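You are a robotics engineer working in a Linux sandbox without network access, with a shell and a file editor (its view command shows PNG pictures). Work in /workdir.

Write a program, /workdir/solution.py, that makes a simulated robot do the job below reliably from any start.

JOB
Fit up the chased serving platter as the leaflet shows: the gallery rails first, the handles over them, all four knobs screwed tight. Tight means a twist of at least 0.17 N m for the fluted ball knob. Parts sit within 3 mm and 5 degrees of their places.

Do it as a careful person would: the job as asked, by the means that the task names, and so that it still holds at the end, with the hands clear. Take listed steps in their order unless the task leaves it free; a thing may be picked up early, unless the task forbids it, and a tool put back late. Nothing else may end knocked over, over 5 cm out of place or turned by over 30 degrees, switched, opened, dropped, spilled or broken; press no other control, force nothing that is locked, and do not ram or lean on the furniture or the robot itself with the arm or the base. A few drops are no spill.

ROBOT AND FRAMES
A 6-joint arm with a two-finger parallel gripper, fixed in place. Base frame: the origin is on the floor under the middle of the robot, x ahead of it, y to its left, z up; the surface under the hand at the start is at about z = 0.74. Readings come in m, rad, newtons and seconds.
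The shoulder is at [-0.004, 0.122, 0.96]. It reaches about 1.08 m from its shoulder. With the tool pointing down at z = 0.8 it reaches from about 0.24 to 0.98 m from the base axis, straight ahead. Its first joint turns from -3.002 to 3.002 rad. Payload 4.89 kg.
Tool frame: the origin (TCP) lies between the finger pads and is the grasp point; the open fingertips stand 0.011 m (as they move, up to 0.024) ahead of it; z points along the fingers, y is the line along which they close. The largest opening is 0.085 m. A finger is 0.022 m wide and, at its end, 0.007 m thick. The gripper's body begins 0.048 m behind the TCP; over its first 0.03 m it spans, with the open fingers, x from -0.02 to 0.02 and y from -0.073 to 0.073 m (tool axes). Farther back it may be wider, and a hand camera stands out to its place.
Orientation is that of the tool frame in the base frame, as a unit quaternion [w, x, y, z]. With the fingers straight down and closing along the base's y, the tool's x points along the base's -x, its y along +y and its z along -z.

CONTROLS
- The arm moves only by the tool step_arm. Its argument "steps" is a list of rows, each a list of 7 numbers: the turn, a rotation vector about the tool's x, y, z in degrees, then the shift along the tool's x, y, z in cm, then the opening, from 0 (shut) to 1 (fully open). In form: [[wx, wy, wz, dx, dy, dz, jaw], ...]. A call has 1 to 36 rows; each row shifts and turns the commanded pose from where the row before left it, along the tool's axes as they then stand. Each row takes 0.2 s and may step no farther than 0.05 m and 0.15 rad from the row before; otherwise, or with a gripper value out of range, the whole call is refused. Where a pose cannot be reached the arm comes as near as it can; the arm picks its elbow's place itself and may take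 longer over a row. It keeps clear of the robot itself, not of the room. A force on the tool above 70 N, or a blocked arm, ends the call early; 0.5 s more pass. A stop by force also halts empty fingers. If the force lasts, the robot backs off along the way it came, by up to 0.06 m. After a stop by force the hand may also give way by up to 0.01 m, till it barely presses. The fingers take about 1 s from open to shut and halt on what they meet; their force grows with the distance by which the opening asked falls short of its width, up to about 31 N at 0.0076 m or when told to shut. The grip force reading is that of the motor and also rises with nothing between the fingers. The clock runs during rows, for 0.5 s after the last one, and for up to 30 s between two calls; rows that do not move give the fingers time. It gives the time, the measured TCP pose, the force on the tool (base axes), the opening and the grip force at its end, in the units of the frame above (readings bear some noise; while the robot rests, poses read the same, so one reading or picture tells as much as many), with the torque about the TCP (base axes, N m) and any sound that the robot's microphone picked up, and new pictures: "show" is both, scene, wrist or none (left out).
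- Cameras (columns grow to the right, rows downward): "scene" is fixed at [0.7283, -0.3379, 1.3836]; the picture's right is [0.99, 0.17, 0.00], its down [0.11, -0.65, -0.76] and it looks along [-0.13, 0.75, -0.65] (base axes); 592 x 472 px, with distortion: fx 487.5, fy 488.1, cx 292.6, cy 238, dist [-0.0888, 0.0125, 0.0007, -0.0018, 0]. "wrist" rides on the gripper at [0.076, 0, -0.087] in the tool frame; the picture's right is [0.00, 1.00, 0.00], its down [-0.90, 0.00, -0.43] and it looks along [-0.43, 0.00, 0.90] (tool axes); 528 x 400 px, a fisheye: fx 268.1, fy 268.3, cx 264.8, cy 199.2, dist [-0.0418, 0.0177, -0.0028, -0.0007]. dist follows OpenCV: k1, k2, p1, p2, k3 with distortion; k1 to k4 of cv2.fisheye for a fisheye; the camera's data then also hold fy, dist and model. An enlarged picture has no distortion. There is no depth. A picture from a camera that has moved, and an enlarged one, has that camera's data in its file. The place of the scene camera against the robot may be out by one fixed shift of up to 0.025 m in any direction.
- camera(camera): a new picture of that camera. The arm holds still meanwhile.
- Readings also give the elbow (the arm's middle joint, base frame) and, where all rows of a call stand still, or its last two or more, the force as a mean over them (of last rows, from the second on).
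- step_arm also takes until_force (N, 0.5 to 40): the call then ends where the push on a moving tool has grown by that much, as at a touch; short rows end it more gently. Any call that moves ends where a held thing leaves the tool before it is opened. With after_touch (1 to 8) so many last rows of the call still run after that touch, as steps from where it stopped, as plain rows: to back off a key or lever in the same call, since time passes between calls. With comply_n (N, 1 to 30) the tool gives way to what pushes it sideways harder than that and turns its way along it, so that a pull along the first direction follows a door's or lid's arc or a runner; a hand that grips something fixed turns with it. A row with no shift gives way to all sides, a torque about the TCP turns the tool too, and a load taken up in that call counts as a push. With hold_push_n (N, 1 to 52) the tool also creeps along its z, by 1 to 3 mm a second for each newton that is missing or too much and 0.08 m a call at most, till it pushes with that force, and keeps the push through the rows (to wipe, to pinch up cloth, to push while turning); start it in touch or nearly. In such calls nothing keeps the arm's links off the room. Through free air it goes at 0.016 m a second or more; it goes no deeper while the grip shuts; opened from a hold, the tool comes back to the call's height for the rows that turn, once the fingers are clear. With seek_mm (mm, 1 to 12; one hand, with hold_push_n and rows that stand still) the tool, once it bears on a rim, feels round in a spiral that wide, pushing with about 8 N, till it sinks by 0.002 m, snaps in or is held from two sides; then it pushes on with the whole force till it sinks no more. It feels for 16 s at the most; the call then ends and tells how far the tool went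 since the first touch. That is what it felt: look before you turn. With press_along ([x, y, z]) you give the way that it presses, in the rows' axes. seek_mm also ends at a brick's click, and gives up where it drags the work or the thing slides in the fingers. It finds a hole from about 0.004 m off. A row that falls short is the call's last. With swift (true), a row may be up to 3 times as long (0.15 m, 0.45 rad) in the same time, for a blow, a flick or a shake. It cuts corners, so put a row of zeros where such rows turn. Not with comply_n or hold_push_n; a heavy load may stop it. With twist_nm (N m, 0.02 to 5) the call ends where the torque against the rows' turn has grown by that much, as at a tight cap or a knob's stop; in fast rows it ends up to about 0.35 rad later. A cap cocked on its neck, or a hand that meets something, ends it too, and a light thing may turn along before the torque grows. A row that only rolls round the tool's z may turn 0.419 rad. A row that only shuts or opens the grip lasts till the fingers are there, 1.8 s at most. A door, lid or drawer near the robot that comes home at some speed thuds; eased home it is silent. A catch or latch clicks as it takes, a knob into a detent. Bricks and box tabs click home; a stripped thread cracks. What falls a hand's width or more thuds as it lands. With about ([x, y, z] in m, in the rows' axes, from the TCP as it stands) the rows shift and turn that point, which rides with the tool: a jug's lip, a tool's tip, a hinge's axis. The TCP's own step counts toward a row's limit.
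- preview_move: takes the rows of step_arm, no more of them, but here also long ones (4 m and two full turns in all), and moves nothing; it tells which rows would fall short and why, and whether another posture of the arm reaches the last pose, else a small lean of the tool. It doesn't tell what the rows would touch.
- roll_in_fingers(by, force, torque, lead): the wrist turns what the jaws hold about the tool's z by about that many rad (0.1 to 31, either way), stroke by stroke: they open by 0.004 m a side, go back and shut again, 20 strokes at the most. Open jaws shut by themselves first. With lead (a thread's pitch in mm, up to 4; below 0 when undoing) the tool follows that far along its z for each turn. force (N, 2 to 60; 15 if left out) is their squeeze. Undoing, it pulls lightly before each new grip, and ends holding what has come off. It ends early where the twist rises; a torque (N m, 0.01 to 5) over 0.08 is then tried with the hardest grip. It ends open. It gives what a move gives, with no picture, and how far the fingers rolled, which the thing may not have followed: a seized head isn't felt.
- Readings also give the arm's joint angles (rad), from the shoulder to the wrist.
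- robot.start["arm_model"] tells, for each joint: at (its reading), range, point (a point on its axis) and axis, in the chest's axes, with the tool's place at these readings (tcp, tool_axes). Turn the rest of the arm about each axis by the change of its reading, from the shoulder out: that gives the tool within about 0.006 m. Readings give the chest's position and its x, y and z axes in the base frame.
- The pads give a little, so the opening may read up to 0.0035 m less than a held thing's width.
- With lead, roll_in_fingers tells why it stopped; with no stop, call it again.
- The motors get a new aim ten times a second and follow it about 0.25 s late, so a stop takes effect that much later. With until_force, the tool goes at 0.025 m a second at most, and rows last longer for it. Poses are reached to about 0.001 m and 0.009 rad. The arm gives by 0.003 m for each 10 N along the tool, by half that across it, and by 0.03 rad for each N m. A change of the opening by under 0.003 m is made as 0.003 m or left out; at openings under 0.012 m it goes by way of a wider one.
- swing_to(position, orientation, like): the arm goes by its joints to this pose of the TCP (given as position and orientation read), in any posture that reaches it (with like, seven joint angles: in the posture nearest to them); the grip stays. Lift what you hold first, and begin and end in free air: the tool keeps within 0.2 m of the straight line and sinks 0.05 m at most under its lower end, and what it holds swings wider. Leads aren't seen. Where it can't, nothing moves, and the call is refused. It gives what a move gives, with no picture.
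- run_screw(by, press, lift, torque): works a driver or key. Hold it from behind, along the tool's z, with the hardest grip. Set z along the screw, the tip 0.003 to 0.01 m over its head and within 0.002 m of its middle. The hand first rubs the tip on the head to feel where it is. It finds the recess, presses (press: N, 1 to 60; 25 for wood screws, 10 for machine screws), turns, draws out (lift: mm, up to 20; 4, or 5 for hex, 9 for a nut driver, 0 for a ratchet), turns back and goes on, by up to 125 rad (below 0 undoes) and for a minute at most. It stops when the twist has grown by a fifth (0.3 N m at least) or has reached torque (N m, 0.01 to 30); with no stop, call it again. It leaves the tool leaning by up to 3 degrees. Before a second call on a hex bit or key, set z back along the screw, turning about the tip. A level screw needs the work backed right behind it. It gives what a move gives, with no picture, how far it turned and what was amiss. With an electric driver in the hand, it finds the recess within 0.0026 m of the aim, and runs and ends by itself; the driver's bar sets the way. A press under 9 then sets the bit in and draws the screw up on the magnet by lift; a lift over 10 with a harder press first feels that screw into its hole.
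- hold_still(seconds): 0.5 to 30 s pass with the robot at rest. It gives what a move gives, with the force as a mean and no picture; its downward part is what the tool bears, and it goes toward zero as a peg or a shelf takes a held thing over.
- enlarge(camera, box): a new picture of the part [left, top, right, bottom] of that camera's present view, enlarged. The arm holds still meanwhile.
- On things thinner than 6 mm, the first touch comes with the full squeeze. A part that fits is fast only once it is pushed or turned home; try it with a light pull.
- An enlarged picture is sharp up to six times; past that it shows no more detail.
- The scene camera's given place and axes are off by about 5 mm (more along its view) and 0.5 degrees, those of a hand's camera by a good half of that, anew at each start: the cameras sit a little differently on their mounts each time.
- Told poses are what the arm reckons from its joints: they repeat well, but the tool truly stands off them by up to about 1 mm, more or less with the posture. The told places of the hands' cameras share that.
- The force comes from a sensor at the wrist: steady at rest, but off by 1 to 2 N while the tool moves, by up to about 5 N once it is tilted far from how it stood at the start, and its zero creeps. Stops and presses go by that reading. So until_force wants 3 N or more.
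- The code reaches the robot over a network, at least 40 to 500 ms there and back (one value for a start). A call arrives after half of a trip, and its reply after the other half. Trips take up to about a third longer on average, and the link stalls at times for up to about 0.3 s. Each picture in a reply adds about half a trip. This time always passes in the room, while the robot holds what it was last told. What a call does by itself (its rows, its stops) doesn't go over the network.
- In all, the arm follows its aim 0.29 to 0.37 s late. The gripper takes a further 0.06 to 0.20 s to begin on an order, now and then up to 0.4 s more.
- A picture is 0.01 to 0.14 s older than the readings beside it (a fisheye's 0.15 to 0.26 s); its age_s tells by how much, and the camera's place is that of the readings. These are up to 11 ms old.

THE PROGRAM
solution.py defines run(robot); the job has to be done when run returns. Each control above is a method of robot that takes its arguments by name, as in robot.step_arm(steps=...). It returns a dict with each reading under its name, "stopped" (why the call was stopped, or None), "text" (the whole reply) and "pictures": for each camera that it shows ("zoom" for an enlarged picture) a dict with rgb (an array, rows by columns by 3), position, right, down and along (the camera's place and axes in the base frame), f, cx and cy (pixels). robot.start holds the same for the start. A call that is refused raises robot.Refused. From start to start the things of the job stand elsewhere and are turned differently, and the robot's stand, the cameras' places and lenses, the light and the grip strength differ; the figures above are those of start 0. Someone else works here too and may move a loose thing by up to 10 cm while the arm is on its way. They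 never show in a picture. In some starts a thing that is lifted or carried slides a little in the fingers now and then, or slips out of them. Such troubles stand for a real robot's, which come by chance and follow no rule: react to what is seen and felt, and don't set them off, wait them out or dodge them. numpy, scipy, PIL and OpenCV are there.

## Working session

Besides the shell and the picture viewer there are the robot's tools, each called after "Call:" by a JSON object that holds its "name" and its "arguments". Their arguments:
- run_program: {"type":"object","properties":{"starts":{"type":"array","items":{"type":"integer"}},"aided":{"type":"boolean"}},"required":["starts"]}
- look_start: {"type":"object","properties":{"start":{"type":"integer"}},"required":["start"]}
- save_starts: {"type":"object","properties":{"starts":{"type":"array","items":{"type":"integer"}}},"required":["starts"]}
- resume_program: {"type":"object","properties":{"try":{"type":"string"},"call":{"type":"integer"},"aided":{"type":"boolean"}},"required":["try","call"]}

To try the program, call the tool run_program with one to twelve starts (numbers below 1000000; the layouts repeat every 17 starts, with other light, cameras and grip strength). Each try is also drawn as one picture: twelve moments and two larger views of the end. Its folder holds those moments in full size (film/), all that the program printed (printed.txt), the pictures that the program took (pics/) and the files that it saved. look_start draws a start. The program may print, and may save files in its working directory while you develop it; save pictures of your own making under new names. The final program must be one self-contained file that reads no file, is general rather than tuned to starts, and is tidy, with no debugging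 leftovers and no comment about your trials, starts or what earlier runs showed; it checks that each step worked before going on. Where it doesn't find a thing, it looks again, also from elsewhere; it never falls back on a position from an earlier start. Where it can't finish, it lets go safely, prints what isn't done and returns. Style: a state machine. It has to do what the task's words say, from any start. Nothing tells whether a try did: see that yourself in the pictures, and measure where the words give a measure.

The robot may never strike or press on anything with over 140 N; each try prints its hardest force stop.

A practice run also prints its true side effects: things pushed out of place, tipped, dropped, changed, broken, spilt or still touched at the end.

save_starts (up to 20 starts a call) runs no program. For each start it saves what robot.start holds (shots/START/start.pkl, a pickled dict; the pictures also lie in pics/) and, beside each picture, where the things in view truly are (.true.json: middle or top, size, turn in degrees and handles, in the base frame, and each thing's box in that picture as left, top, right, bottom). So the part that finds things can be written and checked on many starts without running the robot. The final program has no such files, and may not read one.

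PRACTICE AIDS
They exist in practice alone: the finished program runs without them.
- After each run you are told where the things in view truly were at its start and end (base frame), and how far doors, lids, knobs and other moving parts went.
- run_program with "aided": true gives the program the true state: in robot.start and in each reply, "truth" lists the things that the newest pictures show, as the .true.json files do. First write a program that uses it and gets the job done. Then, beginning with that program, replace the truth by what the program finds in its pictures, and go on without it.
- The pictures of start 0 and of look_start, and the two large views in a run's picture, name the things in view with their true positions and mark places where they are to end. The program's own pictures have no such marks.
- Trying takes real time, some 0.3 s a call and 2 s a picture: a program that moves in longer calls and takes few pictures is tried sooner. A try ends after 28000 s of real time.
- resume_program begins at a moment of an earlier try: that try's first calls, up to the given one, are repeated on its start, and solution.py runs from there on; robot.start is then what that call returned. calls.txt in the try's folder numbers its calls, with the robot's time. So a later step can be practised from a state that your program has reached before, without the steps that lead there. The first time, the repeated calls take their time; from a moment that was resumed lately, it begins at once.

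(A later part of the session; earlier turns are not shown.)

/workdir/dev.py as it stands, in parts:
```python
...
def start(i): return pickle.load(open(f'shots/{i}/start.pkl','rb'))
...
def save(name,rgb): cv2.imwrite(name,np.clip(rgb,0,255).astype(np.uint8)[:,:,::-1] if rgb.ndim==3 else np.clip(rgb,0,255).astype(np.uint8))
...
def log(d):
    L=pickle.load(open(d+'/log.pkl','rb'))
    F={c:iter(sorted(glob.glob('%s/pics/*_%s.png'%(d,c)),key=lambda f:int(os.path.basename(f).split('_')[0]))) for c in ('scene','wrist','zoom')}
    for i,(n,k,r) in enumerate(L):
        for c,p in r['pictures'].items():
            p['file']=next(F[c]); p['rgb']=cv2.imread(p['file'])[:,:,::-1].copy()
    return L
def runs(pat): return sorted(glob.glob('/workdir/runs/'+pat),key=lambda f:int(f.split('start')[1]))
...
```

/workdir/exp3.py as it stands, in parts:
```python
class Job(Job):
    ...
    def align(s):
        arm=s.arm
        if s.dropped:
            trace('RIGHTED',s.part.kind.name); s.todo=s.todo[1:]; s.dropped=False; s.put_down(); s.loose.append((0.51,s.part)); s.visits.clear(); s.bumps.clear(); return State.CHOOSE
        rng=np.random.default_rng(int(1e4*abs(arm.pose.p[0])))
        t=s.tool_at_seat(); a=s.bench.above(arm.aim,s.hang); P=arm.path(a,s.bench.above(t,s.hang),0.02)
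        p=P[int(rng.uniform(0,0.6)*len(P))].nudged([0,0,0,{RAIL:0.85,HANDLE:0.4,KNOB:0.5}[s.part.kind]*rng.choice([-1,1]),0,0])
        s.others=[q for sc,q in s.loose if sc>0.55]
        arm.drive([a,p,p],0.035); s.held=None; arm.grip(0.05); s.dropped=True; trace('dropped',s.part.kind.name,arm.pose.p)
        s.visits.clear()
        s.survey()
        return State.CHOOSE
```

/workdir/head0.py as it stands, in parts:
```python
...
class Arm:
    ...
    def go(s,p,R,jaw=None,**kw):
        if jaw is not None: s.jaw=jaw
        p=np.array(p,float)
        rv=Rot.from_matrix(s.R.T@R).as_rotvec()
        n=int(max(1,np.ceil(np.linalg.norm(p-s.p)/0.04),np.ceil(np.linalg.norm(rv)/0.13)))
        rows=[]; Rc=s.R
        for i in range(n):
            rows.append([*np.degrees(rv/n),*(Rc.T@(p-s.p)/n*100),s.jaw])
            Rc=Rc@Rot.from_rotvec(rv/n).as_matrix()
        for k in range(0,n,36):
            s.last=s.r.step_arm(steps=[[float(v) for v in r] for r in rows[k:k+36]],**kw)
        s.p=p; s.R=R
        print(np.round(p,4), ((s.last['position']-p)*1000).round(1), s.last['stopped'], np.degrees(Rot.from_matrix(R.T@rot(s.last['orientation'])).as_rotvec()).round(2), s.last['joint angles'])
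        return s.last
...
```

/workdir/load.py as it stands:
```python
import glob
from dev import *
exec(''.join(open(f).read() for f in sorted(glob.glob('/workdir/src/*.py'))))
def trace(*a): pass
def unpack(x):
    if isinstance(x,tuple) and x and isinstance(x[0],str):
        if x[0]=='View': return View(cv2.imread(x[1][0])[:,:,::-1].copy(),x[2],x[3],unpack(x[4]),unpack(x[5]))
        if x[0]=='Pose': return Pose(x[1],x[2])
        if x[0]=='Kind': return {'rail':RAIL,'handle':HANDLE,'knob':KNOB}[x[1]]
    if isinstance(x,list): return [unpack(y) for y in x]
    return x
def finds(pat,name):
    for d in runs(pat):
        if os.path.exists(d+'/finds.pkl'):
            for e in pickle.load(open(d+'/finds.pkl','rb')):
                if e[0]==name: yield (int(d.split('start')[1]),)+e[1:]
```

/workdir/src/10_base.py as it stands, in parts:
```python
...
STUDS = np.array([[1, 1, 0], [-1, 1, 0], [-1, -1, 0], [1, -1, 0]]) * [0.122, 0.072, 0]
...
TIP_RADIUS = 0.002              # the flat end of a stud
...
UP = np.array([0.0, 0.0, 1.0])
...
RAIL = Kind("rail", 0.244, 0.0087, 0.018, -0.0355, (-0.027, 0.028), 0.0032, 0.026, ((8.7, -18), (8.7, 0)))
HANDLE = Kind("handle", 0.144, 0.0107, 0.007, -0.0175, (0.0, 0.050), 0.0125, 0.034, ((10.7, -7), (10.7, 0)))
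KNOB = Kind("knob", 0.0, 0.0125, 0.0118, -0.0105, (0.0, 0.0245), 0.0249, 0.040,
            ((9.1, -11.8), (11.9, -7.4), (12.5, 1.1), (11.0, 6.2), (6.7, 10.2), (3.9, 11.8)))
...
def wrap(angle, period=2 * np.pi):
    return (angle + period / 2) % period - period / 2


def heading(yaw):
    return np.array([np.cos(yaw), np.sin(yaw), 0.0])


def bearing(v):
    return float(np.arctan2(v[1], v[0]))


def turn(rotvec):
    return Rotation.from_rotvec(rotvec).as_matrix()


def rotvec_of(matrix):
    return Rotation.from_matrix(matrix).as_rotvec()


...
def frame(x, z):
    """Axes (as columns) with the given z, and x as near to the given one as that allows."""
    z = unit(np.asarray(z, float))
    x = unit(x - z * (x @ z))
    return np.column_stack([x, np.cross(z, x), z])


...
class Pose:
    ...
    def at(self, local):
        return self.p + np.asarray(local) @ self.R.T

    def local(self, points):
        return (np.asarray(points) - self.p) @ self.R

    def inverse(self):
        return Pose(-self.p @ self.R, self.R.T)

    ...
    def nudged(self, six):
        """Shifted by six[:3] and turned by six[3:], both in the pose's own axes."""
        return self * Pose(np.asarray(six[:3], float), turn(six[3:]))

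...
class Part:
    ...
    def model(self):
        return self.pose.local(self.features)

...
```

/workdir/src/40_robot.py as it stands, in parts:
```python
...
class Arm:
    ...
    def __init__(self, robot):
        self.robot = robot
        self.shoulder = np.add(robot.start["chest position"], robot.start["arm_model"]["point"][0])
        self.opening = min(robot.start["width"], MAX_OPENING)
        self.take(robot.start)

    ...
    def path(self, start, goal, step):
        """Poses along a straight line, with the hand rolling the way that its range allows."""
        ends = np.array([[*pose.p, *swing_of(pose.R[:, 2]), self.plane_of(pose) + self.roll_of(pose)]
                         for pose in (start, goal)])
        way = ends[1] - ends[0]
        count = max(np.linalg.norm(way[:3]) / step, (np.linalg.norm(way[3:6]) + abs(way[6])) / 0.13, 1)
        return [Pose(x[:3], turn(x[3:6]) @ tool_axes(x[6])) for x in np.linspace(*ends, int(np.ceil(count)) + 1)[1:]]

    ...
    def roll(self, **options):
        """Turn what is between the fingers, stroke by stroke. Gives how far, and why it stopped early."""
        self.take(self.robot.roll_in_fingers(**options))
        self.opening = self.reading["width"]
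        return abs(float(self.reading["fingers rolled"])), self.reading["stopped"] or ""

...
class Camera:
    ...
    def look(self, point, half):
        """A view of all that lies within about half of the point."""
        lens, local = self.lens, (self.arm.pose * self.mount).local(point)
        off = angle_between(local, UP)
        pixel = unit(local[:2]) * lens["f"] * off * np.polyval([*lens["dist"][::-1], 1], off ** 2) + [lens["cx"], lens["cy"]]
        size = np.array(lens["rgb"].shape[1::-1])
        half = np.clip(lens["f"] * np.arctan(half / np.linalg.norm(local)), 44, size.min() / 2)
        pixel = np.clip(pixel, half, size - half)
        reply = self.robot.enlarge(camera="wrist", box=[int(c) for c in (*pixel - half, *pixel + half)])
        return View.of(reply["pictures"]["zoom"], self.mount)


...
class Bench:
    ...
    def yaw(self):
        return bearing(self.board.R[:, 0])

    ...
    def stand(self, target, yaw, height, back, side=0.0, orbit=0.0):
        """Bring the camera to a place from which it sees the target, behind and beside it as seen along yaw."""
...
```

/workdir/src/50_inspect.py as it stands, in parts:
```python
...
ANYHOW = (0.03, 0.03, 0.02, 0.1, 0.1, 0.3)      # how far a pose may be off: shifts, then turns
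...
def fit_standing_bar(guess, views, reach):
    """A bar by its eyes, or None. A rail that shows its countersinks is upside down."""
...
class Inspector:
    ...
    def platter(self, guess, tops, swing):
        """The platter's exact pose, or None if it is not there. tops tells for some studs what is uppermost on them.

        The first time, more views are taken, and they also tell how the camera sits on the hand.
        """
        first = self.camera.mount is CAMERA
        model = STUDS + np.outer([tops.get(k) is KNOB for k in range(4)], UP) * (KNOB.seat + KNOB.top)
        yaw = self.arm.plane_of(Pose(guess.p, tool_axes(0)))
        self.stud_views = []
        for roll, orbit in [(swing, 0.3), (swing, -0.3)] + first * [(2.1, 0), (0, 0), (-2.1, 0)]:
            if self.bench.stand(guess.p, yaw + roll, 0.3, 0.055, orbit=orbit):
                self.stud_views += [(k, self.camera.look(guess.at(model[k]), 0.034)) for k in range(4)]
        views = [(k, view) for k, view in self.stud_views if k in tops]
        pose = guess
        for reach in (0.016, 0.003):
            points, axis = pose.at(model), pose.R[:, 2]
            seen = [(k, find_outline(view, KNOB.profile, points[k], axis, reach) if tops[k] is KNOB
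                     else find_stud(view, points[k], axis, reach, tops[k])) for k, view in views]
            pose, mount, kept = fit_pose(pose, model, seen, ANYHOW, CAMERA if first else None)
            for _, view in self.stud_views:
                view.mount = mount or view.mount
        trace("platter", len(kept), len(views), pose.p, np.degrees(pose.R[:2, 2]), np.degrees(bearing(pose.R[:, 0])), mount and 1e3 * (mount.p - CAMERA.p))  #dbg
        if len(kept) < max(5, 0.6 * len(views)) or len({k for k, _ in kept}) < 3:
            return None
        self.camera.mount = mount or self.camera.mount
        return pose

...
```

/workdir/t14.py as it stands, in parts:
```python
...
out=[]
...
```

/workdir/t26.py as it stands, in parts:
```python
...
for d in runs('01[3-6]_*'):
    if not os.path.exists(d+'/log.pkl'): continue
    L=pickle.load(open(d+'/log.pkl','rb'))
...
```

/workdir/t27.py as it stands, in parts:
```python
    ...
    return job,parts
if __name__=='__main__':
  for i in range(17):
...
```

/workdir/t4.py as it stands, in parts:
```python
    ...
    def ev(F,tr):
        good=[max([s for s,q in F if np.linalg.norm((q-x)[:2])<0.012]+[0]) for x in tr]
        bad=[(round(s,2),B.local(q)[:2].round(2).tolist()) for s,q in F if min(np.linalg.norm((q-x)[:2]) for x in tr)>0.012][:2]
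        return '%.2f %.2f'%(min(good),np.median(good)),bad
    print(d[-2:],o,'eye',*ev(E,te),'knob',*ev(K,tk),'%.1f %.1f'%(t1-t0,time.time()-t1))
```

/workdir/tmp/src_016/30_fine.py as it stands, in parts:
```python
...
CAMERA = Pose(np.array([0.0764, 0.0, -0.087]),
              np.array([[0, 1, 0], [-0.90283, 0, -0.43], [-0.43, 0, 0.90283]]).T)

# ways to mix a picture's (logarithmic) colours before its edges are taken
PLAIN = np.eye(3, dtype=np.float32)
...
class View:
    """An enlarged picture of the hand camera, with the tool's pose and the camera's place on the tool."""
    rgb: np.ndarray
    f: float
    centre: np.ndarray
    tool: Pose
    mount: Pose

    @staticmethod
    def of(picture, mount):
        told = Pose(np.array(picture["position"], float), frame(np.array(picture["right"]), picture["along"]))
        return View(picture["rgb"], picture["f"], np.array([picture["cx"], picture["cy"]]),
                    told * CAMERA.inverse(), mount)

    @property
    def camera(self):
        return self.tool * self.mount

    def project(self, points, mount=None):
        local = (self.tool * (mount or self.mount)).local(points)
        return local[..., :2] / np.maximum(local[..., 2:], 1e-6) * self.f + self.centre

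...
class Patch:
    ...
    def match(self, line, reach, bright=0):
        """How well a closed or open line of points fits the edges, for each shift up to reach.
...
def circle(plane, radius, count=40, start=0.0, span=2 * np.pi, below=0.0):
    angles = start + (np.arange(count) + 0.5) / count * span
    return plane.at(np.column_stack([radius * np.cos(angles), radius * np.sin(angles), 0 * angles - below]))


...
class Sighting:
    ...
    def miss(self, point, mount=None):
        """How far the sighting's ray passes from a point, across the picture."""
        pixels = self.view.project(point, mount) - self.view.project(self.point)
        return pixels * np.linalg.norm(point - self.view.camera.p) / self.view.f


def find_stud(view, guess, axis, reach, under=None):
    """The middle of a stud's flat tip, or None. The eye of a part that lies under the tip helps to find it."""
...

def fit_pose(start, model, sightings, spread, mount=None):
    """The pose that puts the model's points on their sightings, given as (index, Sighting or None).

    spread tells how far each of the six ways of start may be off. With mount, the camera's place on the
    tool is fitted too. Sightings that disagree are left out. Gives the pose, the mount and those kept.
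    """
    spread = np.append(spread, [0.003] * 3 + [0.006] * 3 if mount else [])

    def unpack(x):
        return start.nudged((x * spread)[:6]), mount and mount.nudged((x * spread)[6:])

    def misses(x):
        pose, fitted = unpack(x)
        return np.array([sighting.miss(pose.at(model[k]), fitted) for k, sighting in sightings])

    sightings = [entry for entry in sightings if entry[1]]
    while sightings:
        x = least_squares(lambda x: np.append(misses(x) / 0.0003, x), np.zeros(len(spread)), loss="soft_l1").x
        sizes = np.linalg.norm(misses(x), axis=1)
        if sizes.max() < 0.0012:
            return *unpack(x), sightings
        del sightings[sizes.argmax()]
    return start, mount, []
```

```bash
cd /workdir && for s in 197 161 157 158 164 165 166 160 159; do echo "--- $s"; grep -A1 "dropped handle" runs/018_start$s/trace.txt | sed -E "s/np.float64//g; s/\('[rk]', \(?[0-9.]+\)?, \[[^]]*\]\),? ?//g" | tr '\n' ' '; echo; done
```

```text
--- 197
dropped handle [0.7077 0.2229 0.894 ] [('h', (0.57), [0.357, 0.562]), ('h', 0.63, [0.701, 0.232])] 
--- 161
dropped handle [ 0.2718 -0.5116  0.8949] [('h', (0.65), [0.725, -0.149]), ('h', 0.61, [0.273, -0.515])] 
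--- 157
dropped handle [0.8263 0.2572 0.8934] [('h', 0.71, [0.554, 0.523]), ('h', 0.68, [0.825, 0.249])] 
--- 158
dropped handle [0.6919 0.1181 0.8933] [('h', (0.55), [0.369, 0.492]), ('h', 0.62, [0.701, 0.125])] 
--- 164
dropped handle [0.7624 0.3493 0.8958] [('h', (0.65), [0.446, 0.688]), ('h', 0.7, [0.771, 0.341])] 
--- 165
dropped handle [0.806  0.394  0.8958] [('h', 0.62, [0.341, 0.607]), ('h', 0.65, [0.802, 0.404])] 
--- 166
dropped handle [0.5879 0.126  0.8938] [('h', (0.62), [0.294, 0.523]), ('h', 0.63, [0.58, 0.12])] 
--- 160
dropped handle [0.4173 0.5294 0.8952] [('h', 0.67, [0.916, 0.23]), ('h', 0.69, [0.41, 0.537])] 
--- 159
dropped handle [0.7069 0.1694 0.8958] [('h', (0.6), [0.395, 0.5]), ('h', 0.68, [0.706, 0.187])] 
```

```bash
cd /workdir && grep -A8 "dropped handle" runs/018_start197/trace.txt | cut -c1-170 | grep -v "^\["; grep -A8 "dropped handle" runs/018_start160/trace.txt | cut -c1-170 | grep -v "^\["; sed -n 1,30p runs/018_start214/trace.txt | cut -c1-200
```

```text
dropped handle [0.7077 0.2229 0.894 ]
== CHOOSE 542.2 286
== LOCATE 542.2 286
handle 4 [(0.88, 0.02), (0.9, 0.01), (0.88, 0.02), (0.91, 0.01)] [0.3563 0.5639 0.7499] [-0.78  1.49 -3.15]
== GRASP 573.0 294
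glimpse (0.92, [0.73, 0.16], np.float64(1.0)) 0.0338
grip 0.0122 29.9 [0.4, -0.5, 0.1] [ 1.22  0.2  50.64] True 0
glimpse (0.92, [0.57, 0.23], np.float64(0.1)) 0.0122
dropped handle [0.4173 0.5294 0.8952]
== CHOOSE 266.5 154
== LOCATE 266.5 154
handle 4 [(0.89, 0.02), (0.89, 0.01), (0.9, 0.0), (0.88, 0.01)] [0.9157 0.2304 0.7504] [-0.01  0.44 -2.64]
== GRASP 294.4 162
glimpse (0.89, [0.51, 0.1], np.float64(3.1)) 0.0344
grip 0.0125 41.8 [-0.9, -0.6, 0.8] [ 0.08 -0.4  50.14] True 0
glimpse (0.9, [0.3, -0.46], np.float64(0.7)) 0.0125
== BEGIN 0.0 1
== SURVEY 1.7 2
[('r', 0.71, [0.386, 0.285]), ('r', 0.55, [0.705, 0.267]), ('h', np.float64(0.6), [0.358, 0.562]), ('h', np.float64(0.66), [0.737, 0.207]), ('k', 0.82, [0.517, 0.51]), ('k', 0.8, [0.674, 0.101]), ('k'
== INSPECT 27.4 20
platter 19 20 [0.6489 0.3902 0.7943] [0.98 2.17] 51.497 [-0.41 -3.07  2.47]
== CHOOSE 74.5 47
== LOCATE 74.5 47
rail 3 [(0.9, 0.74), (0.81, 0.11), (0.91, 0.61), (0.77, 0.07)] [0.3873 0.2854 0.7389] [ 1.63  0.44 -3.12]
== ROLL_OVER 83.3 55
== GRASP 83.3 55
glimpse (0.9, [2.12, -0.38], np.float64(-0.1)) 0.0256
grip 0.0032 33.2 [-0.5, 0.2, 0.3] [-26.66  -0.95  10.06] False 0
== PUT_DOWN 94.9 61
rest [-26.67 180.94  28.05] [-0.  0. -1.] 0.0853
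down True [ 0.14  0.77 -1.15] [-0.5, 0.0, 0.1]
== LOCATE 113.2 69
rail 3 [(0.89, 0.74), (0.83, 0.15), (0.89, 0.68), (0.78, 0.12)] [0.4143 0.5071 0.7462] [-0.31 -1.06 -2.68]
== ROLL_OVER 120.2 77
== GRASP 120.2 77
glimpse (0.92, [1.65, 2.2], np.float64(-5.0)) 0.0265
== LOCATE 123.4 79
rail 2 [(0.9, 0.75), (0.82, 0.16), (0.89, 0.7), (0.78, 0.12)] [0.414  0.5068 0.7465] [-0.18 -0.14  0.32]
rail 2 [(0.9, 0.75), (0.82, 0.16), (0.89, 0.7), (0.79, 0.12)] [0.414  0.5068 0.7465] [-0.18 -0.14  0.32]
lying rail 0 [None, None, None, None] [0.4081 0.5003 0.7552] [0.67 0.74 0.  ] [0. 0. 0.]
== SURVEY 130.5 87
[('r', 0.66, [0.413, 0.505]), ('r', 0.56, [0.706, 0.264]), ('h', np.float64(0.56), [0.357, 0.563]), ('h', np.float64(0.64), [0.736, 0.207]), ('k', 0.81, [0.672, 0.102]), ('k', 0.81, [0.514, 0.509]), (
== INSPECT 174.4 119
== CHOOSE 174.4 119
== LOCATE 174.4 119
rail 3 [(0.89, 0.72), (0.83, 0.16), (0.89, 0.69), (0.81, 0.11)] [0.4143 0.5067 0.7455] [1.23 2.17 3.5 ]
```

```bash
cd /workdir && grep -h -m1 "^platter" runs/018_start197/trace.txt runs/017_start163/trace.txt runs/017_start180/trace.txt; echo; for f in runs/01[5-8]_*/trace.txt; do grep -m1 "^platter" $f | sed -E 's/^platter ([0-9]+ [0-9]+).*(\[[^]]*\])$/\1 \2/' | tr '\n' ';'; done; echo; cat > t30.py <<'EOF'
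from load import *
import sys
d='runs/'+sys.argv[1]; L=log(d)
T=open(d+'/trace.txt').read().split('\n')
i=[n for n,l in enumerate(T) if l.startswith('== INSPECT')][0]; a=int(T[i].split()[-1]); b=int(T[i+2].split()[-1])
E=[r for _,_,r in L[a:b] if 'zoom' in r['pictures']]
W=[View.of(r['pictures']['zoom'],CAMERA) for r in E]
import re
p=np.array([float(x) for x in re.findall(r'\[([^\]]*)\]',T[i+1])[0].split()]); yaw=np.radians(float(T[i+1].split('] ')[2].split()[0]))
pose=Pose(p,frame(heading(yaw),UP))
print([ (t['centre'],t['yaw'],t['tilt']) for t in L[0][2]['truth'] if 'platter' in t['name']])
r0=L[0][2]; tool=Pose(np.array(r0['position']),Rotation.from_quat(np.roll(r0['orientation'],-1)).as_matrix()); w=r0['pictures']['wrist']
m=tool.inverse()*Pose(np.array(w['position']),frame(np.array(w['right']),w['along'])); print('told mount',m.p,m.R.round(4).tolist(),w['f'])
seen=[(n%4,find_stud(v,pose.at(STUDS[n%4]),UP,0.016,None)) for n,v in enumerate(W)]
P,M,kept=fit_pose(pose,STUDS,seen,ANYHOW,CAMERA)
print(P.p,np.degrees(P.R[:2,2]),np.degrees(bearing(P.R[:,0])),1e3*(M.p-CAMERA.p),np.degrees(rotvec_of(CAMERA.R.T@M.R)))
for n,(k,s) in enumerate(seen): print(n,k,s and (round(s.score,2),(1e3*s.miss(P.at(STUDS[k]),M)).round(2)),end='\n' if n%4==3 else ' ')
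EOF
python3 t30.py 018_start214; python3 t30.py 018_start197
```

```text
platter 20 20 [0.6474 0.3908 0.7945] [1.43 1.8 ] 50.3969 [-1.75 -0.11 -1.43]
platter 20 20 [0.6474 0.3907 0.7951] [1.53 1.74] 49.9475 [ 0.51 -1.86  2.32]
platter 20 20 [0.6464 0.3902 0.7947] [1.48 1.63] 50.4671 [ 1.17  2.06 -1.01]

20 20 [ 2.44 -2.06 -6.12];20 20 [ 0.42  0.96 -4.93];20 20 [ 0.9  -0.14 -2.92];20 20 [-1.15  0.47 -2.28];20 20 [ 1.53 -0.95  1.99];20 20 [ 2.65 -0.18 -4.77];20 20 [-1.44  1.46  3.09];20 20 [ 2.47  1.37 -8.28];20 20 [-2.7  -3.2  -1.42];20 20 [ 2.61  1.17 -4.26];20 20 [-1.98  3.93  8.66];20 20 [ 3.35  0.73 -3.95];20 20 [ 3.22  1.64 -1.81];20 20 [-2.21  1.33  1.41];20 20 [ 2.2   0.64 -1.29];20 20 [-1.36 -1.31  4.03];20 20 [ 0.94  0.88 -1.39];20 20 [-1.63 -1.57 -4.84];20 20 [-0.12 -0.82  1.71];20 20 [ 0.45 -2.03 -4.41];20 20 [-1.13 -2.99 -0.7 ];20 20 [ 1.27  3.5  -1.23];20 20 [-0.69  2.99  1.57];20 20 [-0.2  -1.2  -3.77];20 20 [-3.27 -2.57 -1.4 ];19 20 [ 0.41  0.09 -3.36];20 20 [-3.98  1.77  1.64];20 20 [ 1.03  0.48 -5.35];20 20 [ 0.12  0.46 -0.82];20 20 [-1.32  0.95  0.86];20 20 [ 0.51 -1.86  2.32];20 20 [ 1.17  2.06 -1.01];20 20 [-0.22  0.89 -0.86];20 20 [ 1.6  -1.6  -3.04];20 20 [-0.19  0.96 -2.48];20 20 [0.68 1.17 2.95];20 20 [-1.32  0.84  0.88];20 20 [ 2.13 -0.11 -5.56];20 20 [ 1.17  1.52 -5.32];20 20 [-1.36  1.57  1.16];20 20 [-1.75 -0.11 -1.43];19 20 [-0.41 -3.07  2.47];
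[([0.646, 0.389, 0.77], 50.0, 2)]
told mount [ 0.0757 -0.0004 -0.0872] [[0.0009, -0.9025, -0.4306], [1.0, 0.0004, 0.0013], [-0.001, -0.4306, 0.9025]] 268.1
[0.6489 0.3902 0.7944] [0.9862 2.1561] 51.515757098251996 [-0.3981 -3.0932  2.3823] [ 0.0172  0.6917 -0.6596]
0 0 (0.83, array([-0.02,  0.7 ])) 1 1 (0.92, array([0.35, 0.24])) 2 2 (0.97, array([-0.38,  0.6 ])) 3 3 (0.91, array([0.04, 0.84]))
4 0 (0.91, array([-0.37, -1.84])) 5 1 (0.96, array([-0.03, -0.26])) 6 2 (0.96, array([ 0.18, -0.83])) 7 3 (0.68, array([-0.26, -0.68]))
8 0 (0.72, array([0.41, 0.12])) 9 1 (0.93, array([ 0.01, -0.28])) 10 2 (0.95, array([ 0.05, -0.07])) 11 3 (0.92, array([0.47, 0.28]))
12 0 (0.86, array([-0.2 , -0.11])) 13 1 (0.97, array([-0.1 ,  0.17])) 14 2 (0.91, array([-0.16, -0.04])) 15 3 (0.93, array([0.06, 0.26]))
16 0 (0.93, array([ 0.08, -0.19])) 17 1 (0.9, array([-0.2 , -0.18])) 18 2 (0.96, array([0.02, 0.03])) 19 3 (0.73, array([-0.14, -0.29]))
[([0.646, 0.389, 0.77], 50.0, 2)]
told mount [ 0.0759  0.0007 -0.0871] [[-0.0006, -0.9026, -0.4305], [1.0, -0.0005, -0.0003], [0.0001, -0.4305, 0.9026]] 268.1
[0.6473 0.3908 0.7944] [1.4529 1.7835] 50.35546671955041 [-1.8096 -0.2076 -1.3888] [ 0.2748 -0.085   0.1038]
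0 0 (0.8, array([-0.04,  0.2 ])) 1 1 (0.92, array([-0.01,  0.04])) 2 2 (0.98, array([-0.07,  0.23])) 3 3 (0.92, array([ 0.01, -0.08]))
4 0 (0.91, array([-0.08, -0.3 ])) 5 1 (0.96, array([0.08, 0.04])) 6 2 (0.96, array([-0.04,  0.06])) 7 3 (0.71, array([-0.06,  0.26]))
8 0 (0.76, array([-0.04, -0.02])) 9 1 (0.92, array([-0.01, -0.11])) 10 2 (0.95, array([0.08, 0.14])) 11 3 (0.95, array([0.23, 0.21]))
12 0 (0.82, array([0.01, 0.1 ])) 13 1 (0.98, array([-0.08, -0.28])) 14 2 (0.93, array([-0.13, -0.13])) 15 3 (0.91, array([ 0.05, -0.  ]))
16 0 (0.94, array([ 0.16, -0.14])) 17 1 (0.89, array([ 0.05, -0.05])) 18 2 (0.95, array([-0.03, -0.11])) 19 3 (0.75, array([-0.07, -0.04]))
```

```bash
cd /workdir && cat >> t30.py <<'EOF'
seen=[e for e in seen if e[1]]
def fit(extra,loss='linear'):
    def res(x,show=False):
        P=pose.nudged(x[:6]); M=CAMERA.nudged(x[6:12]); out=[]
        for k,s in seen:
            v=s.view; pt=P.at(STUDS[k]); px=v.project(s.point)
            loc=(v.tool*M).local(pt); ray=np.append((px-v.centre)/v.f,1)
            out.append((loc[:2]/loc[2]*(1+extra*x[12])-ray[:2])*np.linalg.norm(loc))
        return 1e3*np.array(out) if show else np.append(np.array(out).ravel()/3e-4,x[12]*10)
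    r=least_squares(res,np.zeros(13),x_scale=1e-3,loss=loss); x=r.x
    print('free fit',extra,'cost',round(r.cost,1),P.p,pose.nudged(x[:6]).p,round(np.degrees(yaw+x[5]),2),'mount',1e3*x[6:9],np.degrees(x[9:12]),x[12]); print(res(x,True).reshape(-1,8).round(2))
fit(0); fit(1)
for n in range(0,20,4):
    r=[r for _,_,r in L[a:b]]; j=[m for m,q in enumerate(r) if q is E[n]][0]; q=r[j-1]
    tool=Pose(np.array(q['position']),Rotation.from_quat(np.roll(q['orientation'],-1)).as_matrix())
    print(n,[(1e3*tool.local(W[n+m].tool.p)).round(1).tolist() for m in (0,3)],np.degrees(rotvec_of(tool.R.T@W[n].tool.R)).round(2),E[n]['pictures']['zoom'].get('age_s'),W[n].f)
EOF
python3 t30.py 018_start214 | tail -18
```

```text
16 0 (0.93, array([ 0.08, -0.19])) 17 1 (0.9, array([-0.2 , -0.18])) 18 2 (0.96, array([0.02, 0.03])) 19 3 (0.73, array([-0.14, -0.29]))
free fit 0 cost 31.4 [0.6489 0.3902 0.7944] [0.6489 0.3903 0.7944] 52.79 mount [-4.0379 -0.825   2.4278] [-0.0059  1.2002 -1.8211] 0.0
[[-0.03  0.57  0.61 -0.2  -0.59  0.86 -0.16  0.35]
 [-0.23 -1.36  0.05  0.15  0.55 -0.58 -0.44 -0.03]
 [ 0.24  0.22  0.04 -0.13  0.05 -0.03  0.39  0.26]
 [-0.12  0.17 -0.14  0.16 -0.18  0.05 -0.01  0.34]
 [ 0.1  -0.39 -0.27 -0.11 -0.01  0.02 -0.03 -0.25]]
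free fit 1 cost 31.4 [0.6489 0.3902 0.7944] [0.6489 0.3903 0.7944] 52.79 mount [-4.0368 -0.8109  2.4878] [-0.0036  1.2002 -1.8213] -0.00023765541146670503
[[-0.04  0.58  0.61 -0.21 -0.59  0.85 -0.16  0.35]
 [-0.24 -1.36  0.05  0.15  0.55 -0.58 -0.44 -0.03]
 [ 0.25  0.23  0.03 -0.13  0.05 -0.03  0.39  0.27]
 [-0.12  0.17 -0.14  0.15 -0.18  0.05 -0.01  0.34]
 [ 0.1  -0.39 -0.27 -0.11 -0.01  0.02 -0.03 -0.25]]
0 [[-0.6, -0.3, -0.4], [-0.7, -0.4, -0.3]] [-0.   -0.1  -0.06] 0.165 1372.1
4 [[-0.7, -0.6, -0.3], [-0.6, -0.6, -0.3]] [-0.06 -0.07 -0.  ] 0.188 1318.9
8 [[0.6, -0.1, -0.1], [0.7, -0.0, -0.1]] [ 0.05  0.05 -0.01] 0.174 1315.6
12 [[-0.3, -0.6, -0.1], [-0.2, -0.6, -0.2]] [-0.04 -0.06 -0.08] 0.169 1330.5
16 [[-0.2, 0.8, 0.1], [-0.3, 0.8, 0.2]] [-0.06  0.05 -0.09] 0.176 1026.1
```

```bash
cd /workdir && cat >> t30.py <<'EOF'
tiles=[]
for n,(k,s) in enumerate(seen[:12]):
    v=s.view; c=v.project(s.point); im=v.rgb.copy(); h=45; x,y=c.round().astype(int)
    t=cv2.resize(cv2.getRectSubPix(im,(2*h+1,2*h+1),(float(c[0]),float(c[1]))),None,fx=3,fy=3,interpolation=cv2.INTER_CUBIC)
    q=(v.project(circle(Pose(s.point,np.eye(3)),TIP_RADIUS,16))-c+h+0.5)*3
    for u in q: cv2.circle(t,tuple(int(w) for w in u),1,(255,0,0),-1)
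    tiles.append(t)
save('tmp/a.png',np.vstack([np.hstack(tiles[i:i+4]) for i in (0,4,8)]))
EOF
python3 t30.py 018_start214 >/dev/null
```

```text
(no output)
```

View /workdir/tmp/a.png

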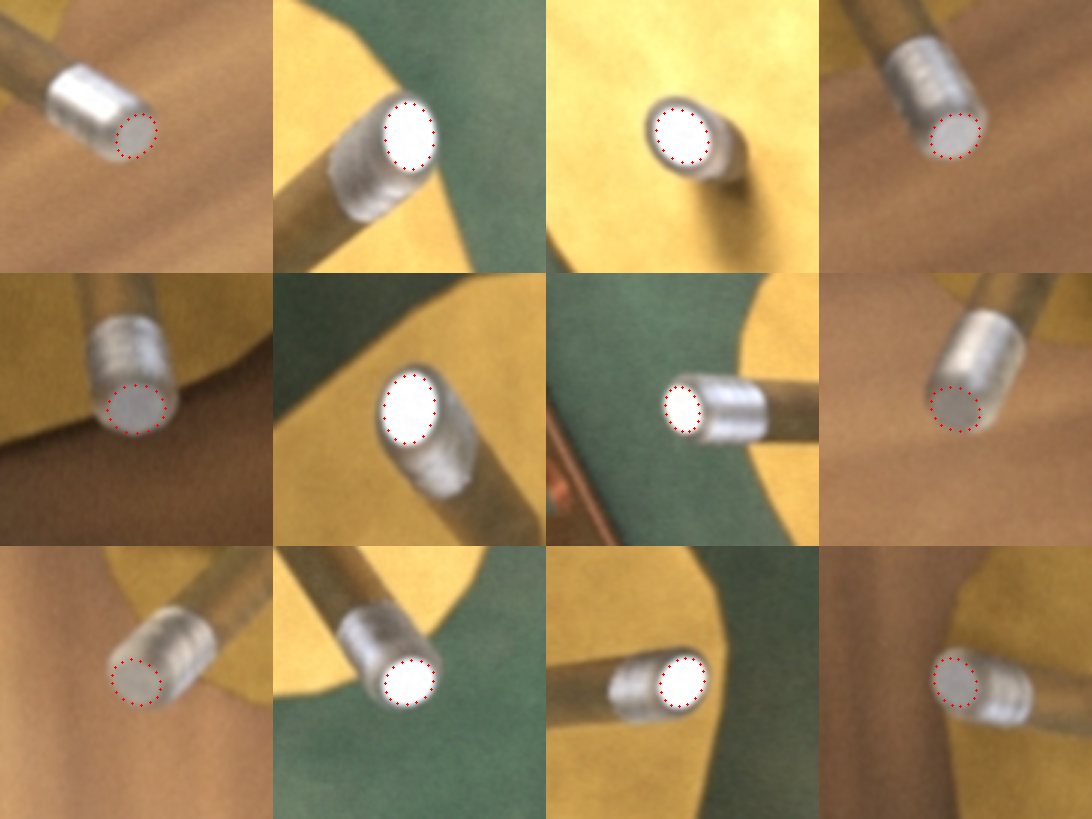

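```bash
cd /workdir && cat > t31.py <<'EOF'
# collect calibration sightings of all runs
from load import *
import re
out={}
for d in runs('01[3-8]_*'):
    if not os.path.exists(d+'/log.pkl'): continue
    T=open(d+'/trace.txt').read().split('\n')
    i=[n for n,l in enumerate(T) if l.startswith('== INSPECT')]
    if not i or not T[i[0]+1].startswith('platter'): continue
    i=i[0]; a=int(T[i].split()[-1]); b=int([x for x in T[i+1:] if x.startswith('==')][0].split()[-1])
    L=pickle.load(open(d+'/log.pkl','rb'))
    F=sorted(glob.glob(d+'/pics/*_zoom.png'),key=lambda f:int(os.path.basename(f).split('_')[0])); Z=[n for n,e in enumerate(L) if 'zoom' in e[2]['pictures']]
    p=np.array([float(x) for x in re.findall(r'\[([^\]]*)\]',T[i+1])[0].split()]); yaw=np.radians(float(T[i+1].split('] ')[2].split()[0]))
    pose=Pose(p,frame(heading(yaw),UP)); S=[]
    for n in range(a,b):
        r=L[n][2]
        if n not in Z: J=r; continue
        z=dict(r['pictures']['zoom'],rgb=cv2.imread(F[Z.index(n)])[:,:,::-1].copy()); v=View.of(z,CAMERA); k=len(S)%4
        s=find_stud(v,pose.at(STUDS[k]),UP,0.014,None)
        S.append(s and dict(k=k,ray=np.append((v.project(s.point)-v.centre)/v.f,1),tool=(v.tool.p,v.tool.R),q=np.array(J['joint angles']),score=s.score))
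    tr=[t for e in L[:b] for t in e[2].get('truth') or [] if 'platter' in t['name']]
    out[os.path.basename(d)]=dict(S=S,pose=(pose.p,pose.R),truth=tr[0],same=len({(tuple(t['centre']),t['yaw']) for t in tr}),model=L[0][2]['arm_model'],chest=L[0][2]['chest position'])
pickle.dump(out,open('tmp/calib.pkl','wb')); print(len(out))
EOF
time python3 t31.py; python3 -c "
import pickle;o=pickle.load(open('/workdir/tmp/calib.pkl','rb'));e=o['018_start214'];print(e['model'],e['same']);[print(s['q']) for s in e['S'][::4]]"
```

```text
49
{'at': [0.33039, 0.0576, 0.0, 1.88565, 1.94604, 1.57813, 0.32638], 'range': [[-2.96706, 2.96706], [-1.65806, 1.95477], [0.0, 0.0], [0.03491, 2.86234], [-1.15192, 4.76475], [-2.96706, 2.96706], [-3.05433, 3.05433]], 'point': [[0.06, 0.0, 0.0], [0.0152, 0.1305, 0.0], [0.0152, 0.1305, 0.0], [0.0808, 0.0146, 0.4243], [0.4262, 0.133, 0.2816], [0.385, 0.2531, 0.2816], [0.4801, 0.285, 0.1819]], 'axis': [[0.0, 0.0, 1.0], [-0.3244, 0.9459, 0.0], [0.0, 0.0, 0.0], [-0.3244, 0.9459, 0.0], [0.3244, -0.9459, 0.0], [-0.9459, -0.3244, -0.0028], [0.005, -0.006, -1.0]], 'slides': [False, False, False, False, False, False, False], 'tcp': [0.4808, 0.2841, 0.0399], 'tool_axes': [[-1.0, -0.004, -0.005], [-0.004, 1.0, -0.006], [0.005, -0.006, -1.0]]} 1
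[ 0.202  0.534  0.     1.264  1.742  1.276 -0.202]
[0.574 0.66  0.    1.063 1.669 1.864 0.19 ]
[ 0.421  0.489  0.     1.293  1.78   1.571 -2.075]
[0.391 0.56  0.    1.19  1.749 1.571 0.   ]
[0.365 0.476 0.    1.318 1.789 1.571 2.079]
real	0m35.608s
user	0m32.208s
sys	0m3.050s
```

```bash
cd /workdir && cat > t32.py <<'EOF'
from load import *
O=pickle.load(open('tmp/calib.pkl','rb'))
def solve(e,per_view=0,prior=(0.003,0.006),loss='linear'):
    pose=Pose(*e['pose']); S=[(n//4,s) for n,s in enumerate(e['S']) if s]
    def miss(x):
        P=pose.nudged(x[:6]*0.01); M=CAMERA.nudged(x[6:12]*np.repeat(prior,3)); out=[]
        for v,s in S:
            t=Pose(*s['tool'])
            if per_view: t=t.nudged(x[12+6*v:18+6*v]*np.repeat(per_view,3))
            loc=(t*M).local(P.at(STUDS[s['k']])); out.append((loc[:2]/loc[2]-s['ray'][:2])*np.linalg.norm(loc))
        return np.array(out)
    x=least_squares(lambda x:np.append(miss(x).ravel()/1.5e-4,x[6:]),np.zeros(12+30*bool(per_view)),loss=loss).x
    M=CAMERA.nudged(x[6:12]*np.repeat(prior,3))
    return pose.nudged(x[:6]*0.01),M,miss(x),x
if __name__=='__main__':
  rows=[]
  for n,e in O.items():
    P,M,m,x=solve(e); rows.append((round(1e3*np.sqrt((m**2).mean()),2),n,round(np.degrees(wrap(bearing(P.R[:,0])-np.radians(e['truth']['yaw']),np.pi)),1),np.degrees(rotvec_of(M.R@CAMERA.R.T)).round(2).tolist()))
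  for r in sorted(rows)[::-1][:8]+sorted(rows)[::-1][8::8]: print(r)
  print(np.std([r[3] for r in rows],0),np.std([r[2] for r in rows]))
  for pv in ((0.0005,1e-5),(1e-5,0.002),(0.0005,0.001)):
    P,M,m,x=solve(O['018_start214'],pv); print(pv,1e3*np.sqrt((m**2).mean()),np.degrees(bearing(P.R[:,0])),np.degrees(rotvec_of(M.R@CAMERA.R.T))); print((x[12:].reshape(5,6)*np.repeat(pv,3)*1e3).round(2))
EOF
python3 t32.py
```

```text
(np.float64(0.84), '017_start180', np.float64(0.7), [-0.28, 0.61, -0.45])
(np.float64(0.77), '017_start163', np.float64(-0.1), [-0.5, 0.4, 0.25])
(np.float64(0.48), '016_start107', np.float64(-1.3), [0.01, -0.14, 1.09])
(np.float64(0.38), '018_start214', np.float64(2.4), [-0.29, -0.02, -1.77])
(np.float64(0.36), '017_start153', np.float64(-0.0), [-0.2, 0.03, 0.23])
(np.float64(0.25), '018_start165', np.float64(0.5), [-0.06, -0.03, -0.92])
(np.float64(0.22), '018_start160', np.float64(-0.3), [-0.11, 0.12, 0.34])
(np.float64(0.2), '018_start166', np.float64(-0.3), [0.29, 0.02, 0.23])
(np.float64(0.19), '017_start152', np.float64(0.5), [-0.06, 0.3, -0.49])
(np.float64(0.17), '017_start154', np.float64(0.5), [-0.13, 0.03, -0.17])
(np.float64(0.15), '015_start95', np.float64(-0.2), [-0.24, 0.17, 0.47])
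(np.float64(0.14), '016_start103', np.float64(0.3), [-0.23, -0.16, 0.29])
(np.float64(0.12), '017_start151', np.float64(0.2), [-0.1, 0.04, -0.32])
(np.float64(0.08), '014_start58', np.float64(-0.0), [-0.18, 0.03, -0.2])
[0.166  0.1954 0.4559] 0.5246525595143081
(0.0005, 1e-05) 0.07144291264574935 50.56194693715104 [-0.163  -0.1383  0.0541]
[[-0.65  0.15 -1.09 -0.   -0.    0.  ]
 [ 0.71 -0.09  1.14  0.    0.   -0.  ]
 [-0.26  0.03  0.27 -0.   -0.   -0.  ]
 [-0.14  0.01 -0.12 -0.   -0.   -0.  ]
 [ 0.37 -0.13 -0.12  0.    0.    0.  ]]
(1e-05, 0.002) 0.22383824098277633 50.71859490906532 [-0.3003 -0.1169 -0.0968]
[[-0.    0.   -0.   -4.69 -2.51  0.03]
 [ 0.    0.    0.   -0.86  2.39 -0.21]
 [-0.   -0.    0.    3.55 -4.67 -0.39]
 [-0.    0.   -0.   -2.85 -0.62 -0.02]
 [ 0.   -0.   -0.    4.21  5.11  0.35]]
(0.0005, 0.001) 0.05764315429419166 50.49504948886705 [-0.1747 -0.1298  0.1198]
[[-0.57  0.15 -1.08 -0.48 -0.43  0.15]
 [ 0.65 -0.05  1.14  0.48  0.22 -0.16]
 [-0.25 -0.02  0.25 -0.13 -0.14 -0.34]
 [-0.13  0.01 -0.13 -0.16 -0.06 -0.01]
 [ 0.31 -0.12 -0.13  0.19  0.32  0.41]]
```

```bash
cd /workdir && cat > t33.py <<'EOF'
from t32 import *
import re
def solve2(e,stray,sig,prior=(0.003,0.006),rot=0):
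    pose=Pose(*e['pose']); S=[(n//4,s) for n,s in enumerate(e['S']) if s]
    sp=np.concatenate([ANYHOW,np.repeat(prior,3),np.tile([stray]*3+[rot]*3,5)])
    def miss(x):
        x=x*sp; P=pose.nudged(x[:6]); M=CAMERA.nudged(x[6:12]); out=[]; pts=P.at(STUDS)
        C=[None]*5
        for v,s in S:
            C[v]=Pose(x[12+6*v:15+6*v],turn(x[15+6*v:18+6*v])) if C[v] is None else C[v]
            loc=(Pose(*s['tool'])*C[v]*M).local(pts[s['k']]); out.append((loc[:2]/loc[2]-s['ray'][:2])*np.linalg.norm(loc))
        return np.array(out)
    while True:
        x=least_squares(lambda x:np.append(miss(x).ravel()/sig,x),np.zeros(len(sp)),loss='soft_l1').x
        m=np.linalg.norm(miss(x),axis=1)
        if m.max()<0.0012: break
        del S[m.argmax()]
    x=x*sp
    return pose.nudged(x[:6]),CAMERA.nudged(x[6:12]),x
G={}
for n in O:
    T=open('runs/'+n+'/trace.txt').read().split('\n'); g=[]
    for a,b in zip(T,T[1:]):
        m=re.match(r'grip (\S+) .*\] \[(.*)\] True',a); q=re.match(r'glimpse \(\S+ \[(\S+), (\S+)\]',b)
        if m and q:
            w=float(m[1]); h=np.array([float(x) for x in m[2].split()])/1e3; kind=RAIL if w<0.006 else HANDLE if w<0.018 else KNOB
            g.append((kind.name,np.array([h[0]+kind.span/2+float(q[1])/1e3,float(q[2])/1e3,h[2]-kind.top])))
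    G[n]=g
base={n:solve2(e,0,3e-4)[1] for n,e in O.items()}
for args in ((0,3e-4),(5e-4,3e-4),(5e-4,1.5e-4),(5e-4,1e-4,(0.003,0.004)),(3e-4,1.5e-4,(0.003,0.003)),(5e-4,1.5e-4,(0.003,0.003)),(4e-4,1e-4,(0.003,0.004),5e-4)):
    Y={'rail':[],'handle':[],'knob':[]}; yaw=[]; rots=[]; pos=[]
    for n,e in O.items():
        P,M,x=solve2(e,*args); yaw.append(np.degrees(wrap(bearing(P.R[:,0])-np.radians(e['truth']['yaw']),np.pi))); rots.append(np.degrees(rotvec_of(M.R@CAMERA.R.T))); pos.append(M.p-CAMERA.p)
        y={k:[] for k in Y}
        for k,p in G[n]:
            r=M.R@base[n].local(p); y[k].append((M.p+r*(p[2]-M.p[2])/r[2])[1])
        for k in Y:
            if y[k]: Y[k].append(1e3*np.median(y[k]))
    print(args,'yaw %.2f max %.2f'%(np.std(yaw),np.abs(yaw).max()),'rot',np.std(rots,0).round(2),'pos',(1e3*np.std(pos,0)).round(1),{k:(len(v),'%.2f %.2f'%(np.sqrt(np.mean(np.square(v))),np.abs(v).max())) for k,v in Y.items()})
EOF
time python3 t33.py
```

```text
(0, 0.0003) yaw 0.33 max 1.51 rot [0.14 0.16 0.22] pos [1.8 1.7 3.2] {'rail': (46, '0.35 0.77'), 'handle': (41, '0.60 1.50'), 'knob': (40, '0.24 0.48')}
(0.0005, 0.0003) yaw 0.22 max 0.66 rot [0.13 0.16 0.08] pos [1.8 1.6 2.9] {'rail': (46, '0.36 0.69'), 'handle': (41, '0.69 1.81'), 'knob': (40, '0.22 0.48')}
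(0.0005, 0.00015) yaw 0.21 max 0.55 rot [0.14 0.17 0.15] pos [1.8 1.6 3. ] {'rail': (46, '0.36 0.81'), 'handle': (41, '0.70 1.91'), 'knob': (40, '0.22 0.44')}
(0.0005, 0.0001, (0.003, 0.004)) yaw 0.21 max 0.54 rot [0.14 0.17 0.14] pos [1.8 1.6 3. ] {'rail': (46, '0.36 0.79'), 'handle': (41, '0.70 1.92'), 'knob': (40, '0.22 0.45')}
(0.0003, 0.00015, (0.003, 0.003)) yaw 0.22 max 0.63 rot [0.13 0.16 0.07] pos [1.8 1.6 3.1] {'rail': (46, '0.36 0.74'), 'handle': (41, '0.69 1.88'), 'knob': (40, '0.22 0.46')}
(0.0005, 0.00015, (0.003, 0.003)) yaw 0.22 max 0.59 rot [0.13 0.16 0.07] pos [1.8 1.6 3. ] {'rail': (46, '0.36 0.74'), 'handle': (41, '0.70 1.89'), 'knob': (40, '0.22 0.46')}
(0.0004, 0.0001, (0.003, 0.004), 0.0005) yaw 0.21 max 0.51 rot [0.14 0.17 0.14] pos [1.8 1.6 3. ] {'rail': (46, '0.36 0.79'), 'handle': (41, '0.71 1.97'), 'knob': (40, '0.21 0.48')}
real	2m1.134s
user	3m58.309s
sys	0m0.072s
```

```bash
cd /workdir && python3 - <<'EOF'
def sub(f,a,b,n=1):
    s=open(f).read(); assert s.count(a)>=1,(f,a); assert n!=1 or s.count(a)==1,(f,a,s.count(a)); open(f,'w').write(s.replace(a,b))
B,F,R,I,P,J='src/10_base.py','src/30_fine.py','src/40_robot.py','src/50_inspect.py','src/60_plan.py','src/70_job.py'
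sub(F,'''    mount: Pose

    @staticmethod
    def of(picture, mount):''','''    mount: Pose
    stand: float                # when the arm came to that pose; views with the same stand share its error

    @staticmethod
    def of(picture, mount, stand=0.0):''')
sub(F,"told * CAMERA.inverse(), mount)","told * CAMERA.inverse(), mount, stand)")
sub(R,'View.of(reply["pictures"]["zoom"], self.mount)','View.of(reply["pictures"]["zoom"], self.mount, self.arm.reading["clock"])')
a=open(F).read(); i=a.index("def fit_pose("); j=a.index("    while sightings:")
a=a[:i]+'''def fit_pose(start, model, sightings, spread, mount=None, stray=0.0):
    """The pose that puts the model's points on their sightings, given as (index, Sighting or None).

    spread tells how far each of the six ways of start may be off, and stray how far the arm may be off at each stand.
    With mount, the camera's place on the tool is fitted too. Sightings that disagree are left out.
    Gives the pose, the mount and those kept.
    """
    sightings = [entry for entry in sightings if entry[1]]
    stands = sorted({sighting.view.stand for _, sighting in sightings})
    spread = np.concatenate([spread, MOUNT_SPREAD, np.full(3 * len(stands), stray)])

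    def unpack(x):
        return start.nudged((x * spread)[:6]), mount and mount.nudged((x * spread)[6:12])

    def misses(x):
        (pose, fitted), strays = unpack(x), dict(zip(stands, (x * spread)[12:].reshape(-1, 3)))
        return np.array([sighting.miss(pose.at(model[k]) + strays[sighting.view.stand], fitted) for k, sighting in sightings])

'''+a[j:]
open(F,'w').write(a)
sub(F,'''[0.43, 0, 0.90283]]).T)\n'''.replace('[0.43','[-0.43'),'''[-0.43, 0, 0.90283]]).T)\nMOUNT_SPREAD = (0.003, 0.003, 0.003, 0.005, 0.005, 0.005)       # how far the camera may sit off that: shifts, then turns\n''')
sub(I,"ANYHOW, CAMERA if first else None)","ANYHOW, CAMERA if first else None, stray=0.0005)")
sub('exp3.py',"if sc>0.55]","if sc>0.5]")
EOF
sed -i 's/unpack(x\[4\]),unpack(x\[5\]))/unpack(x[4]),unpack(x[5]),0.0)/' load.py
cat > t34.py <<'EOF'
from load import *
import load,re,time
load.trace=lambda *a: print(*a)
d='runs/018_start214'; L=log(d)
def views(a,b,mount):
    out=[]
    for _,_,r in L[a:b]:
        if 'zoom' in r['pictures']: out.append(View.of(r['pictures']['zoom'],mount,c))
        else: c=r['clock']
    return out
W=views(20,47,CAMERA); pose=Pose(np.array([0.6489,0.3902,0.7943]),frame(heading(0.88),UP))
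seen=[(n%4,find_stud(v,pose.at(STUDS[n%4]),UP,0.016,None)) for n,v in enumerate(W)]
t0=time.time(); P,M,kept=fit_pose(pose,STUDS,seen,ANYHOW,CAMERA,0.0005); print(time.time()-t0,len(kept),P.p,np.degrees(bearing(P.R[:,0])),1e3*(M.p-CAMERA.p))
W=views(79,87,M); g=Part(RAIL,Pose(np.array([0.414,0.5068,0.75]),frame(heading(np.radians(47)),UP)))
for s in (0,1): fit_standing_bar(g,[((k+s)%2,v) for k,v in enumerate(W)],0.016)
EOF
python3 t34.py; grep -n -A25 "== ROLL_OVER" runs/018_start197/trace.txt | sed -n 8,30p | cut -c1-150
```

```text
0.3033773899078369 20 [0.649  0.3903 0.7945] 50.647379791694014 [ 0.2479 -1.2315  2.4507]
rail 4 [(0.89, 0.76), (0.82, 0.18), (0.88, 0.65), (0.78, 0.12)] [0.4137 0.5061 0.7486] [-0.332  -0.7293 -1.4251]
rail 0 [None, None, None, None] [0.414  0.5068 0.75  ] [0. 0. 0.]
16-== LOCATE 121.1 69
17-rail 4 [(0.9, 0.71), (0.79, 0.16), (0.89, 0.68), (0.73, 0.11)] [0.415  0.5104 0.749 ] [0.18 0.84 0.12]
18:== ROLL_OVER 128.9 77
19-pinch 3.1 0.018 [-0.1, -0.6, 0.8] [-0.06  1.09 -0.96]
20-rolled None 0.018 [-1.1, 4.7, 2.2] [-0.113  -0.4473  0.7709]
21-down True [-0.11 -0.55  0.67] [-1.1, 4.3, 3.1]
22-== LOCATE 151.3 87
23-rail 4 [(0.89, 0.58), (0.67, 0.15), (0.89, 0.65), (0.81, 0.1)] [0.4138 0.5099 0.7489] [-10.18   9.54  -4.24]
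24:== ROLL_OVER 160.4 95
25-pinch 3.1 0.018 [-0.6, -0.8, 0.7] [ 1.4  -0.57  0.12]
26-rolled None 0.018 [-1.9, 3.6, 6.4] [-0.6791 -0.08    1.2493]
27-down True [-0.4791 -0.08    1.2493] [-1.0, 4.3, 3.3]
28-== LOCATE 183.0 105
29-rail 1 [None, None, (0.63, 0.18), None] [0.4227 0.5013 0.7551] [ 1.84 -1.04 -0.18]
30-rail 1 [None, None, (0.64, 0.18), None] [0.4227 0.5013 0.7551] [ 1.84 -1.04 -0.18]
31-lying rail 3 [0.42, 0.27, 0.37, None] [0.4303 0.4921 0.7631] [-0.71  0.71  0.  ] [ 2.72 -4.2  -1.16]
32-== SURVEY 192.0 113
33-[('r', 0.64, [0.706, 0.264]), ('r', 0.46, [0.419, 0.506]), ('h', np.float64(0.71), [0.356, 0.563]), ('h', 0.71, [0.735, 0.208]), ('k', 0.82, [0.514
34-== INSPECT 241.4 145
35-== CHOOSE 241.4 145
36-== LOCATE 241.4 145
37-rail 4 [(0.86, 0.02), (0.91, 0.0), (0.85, 0.02), (0.91, 0.01)] [0.7036 0.2651 0.7498] [-2.22  0.94  7.78]
38-== GRASP 279.3 153
```

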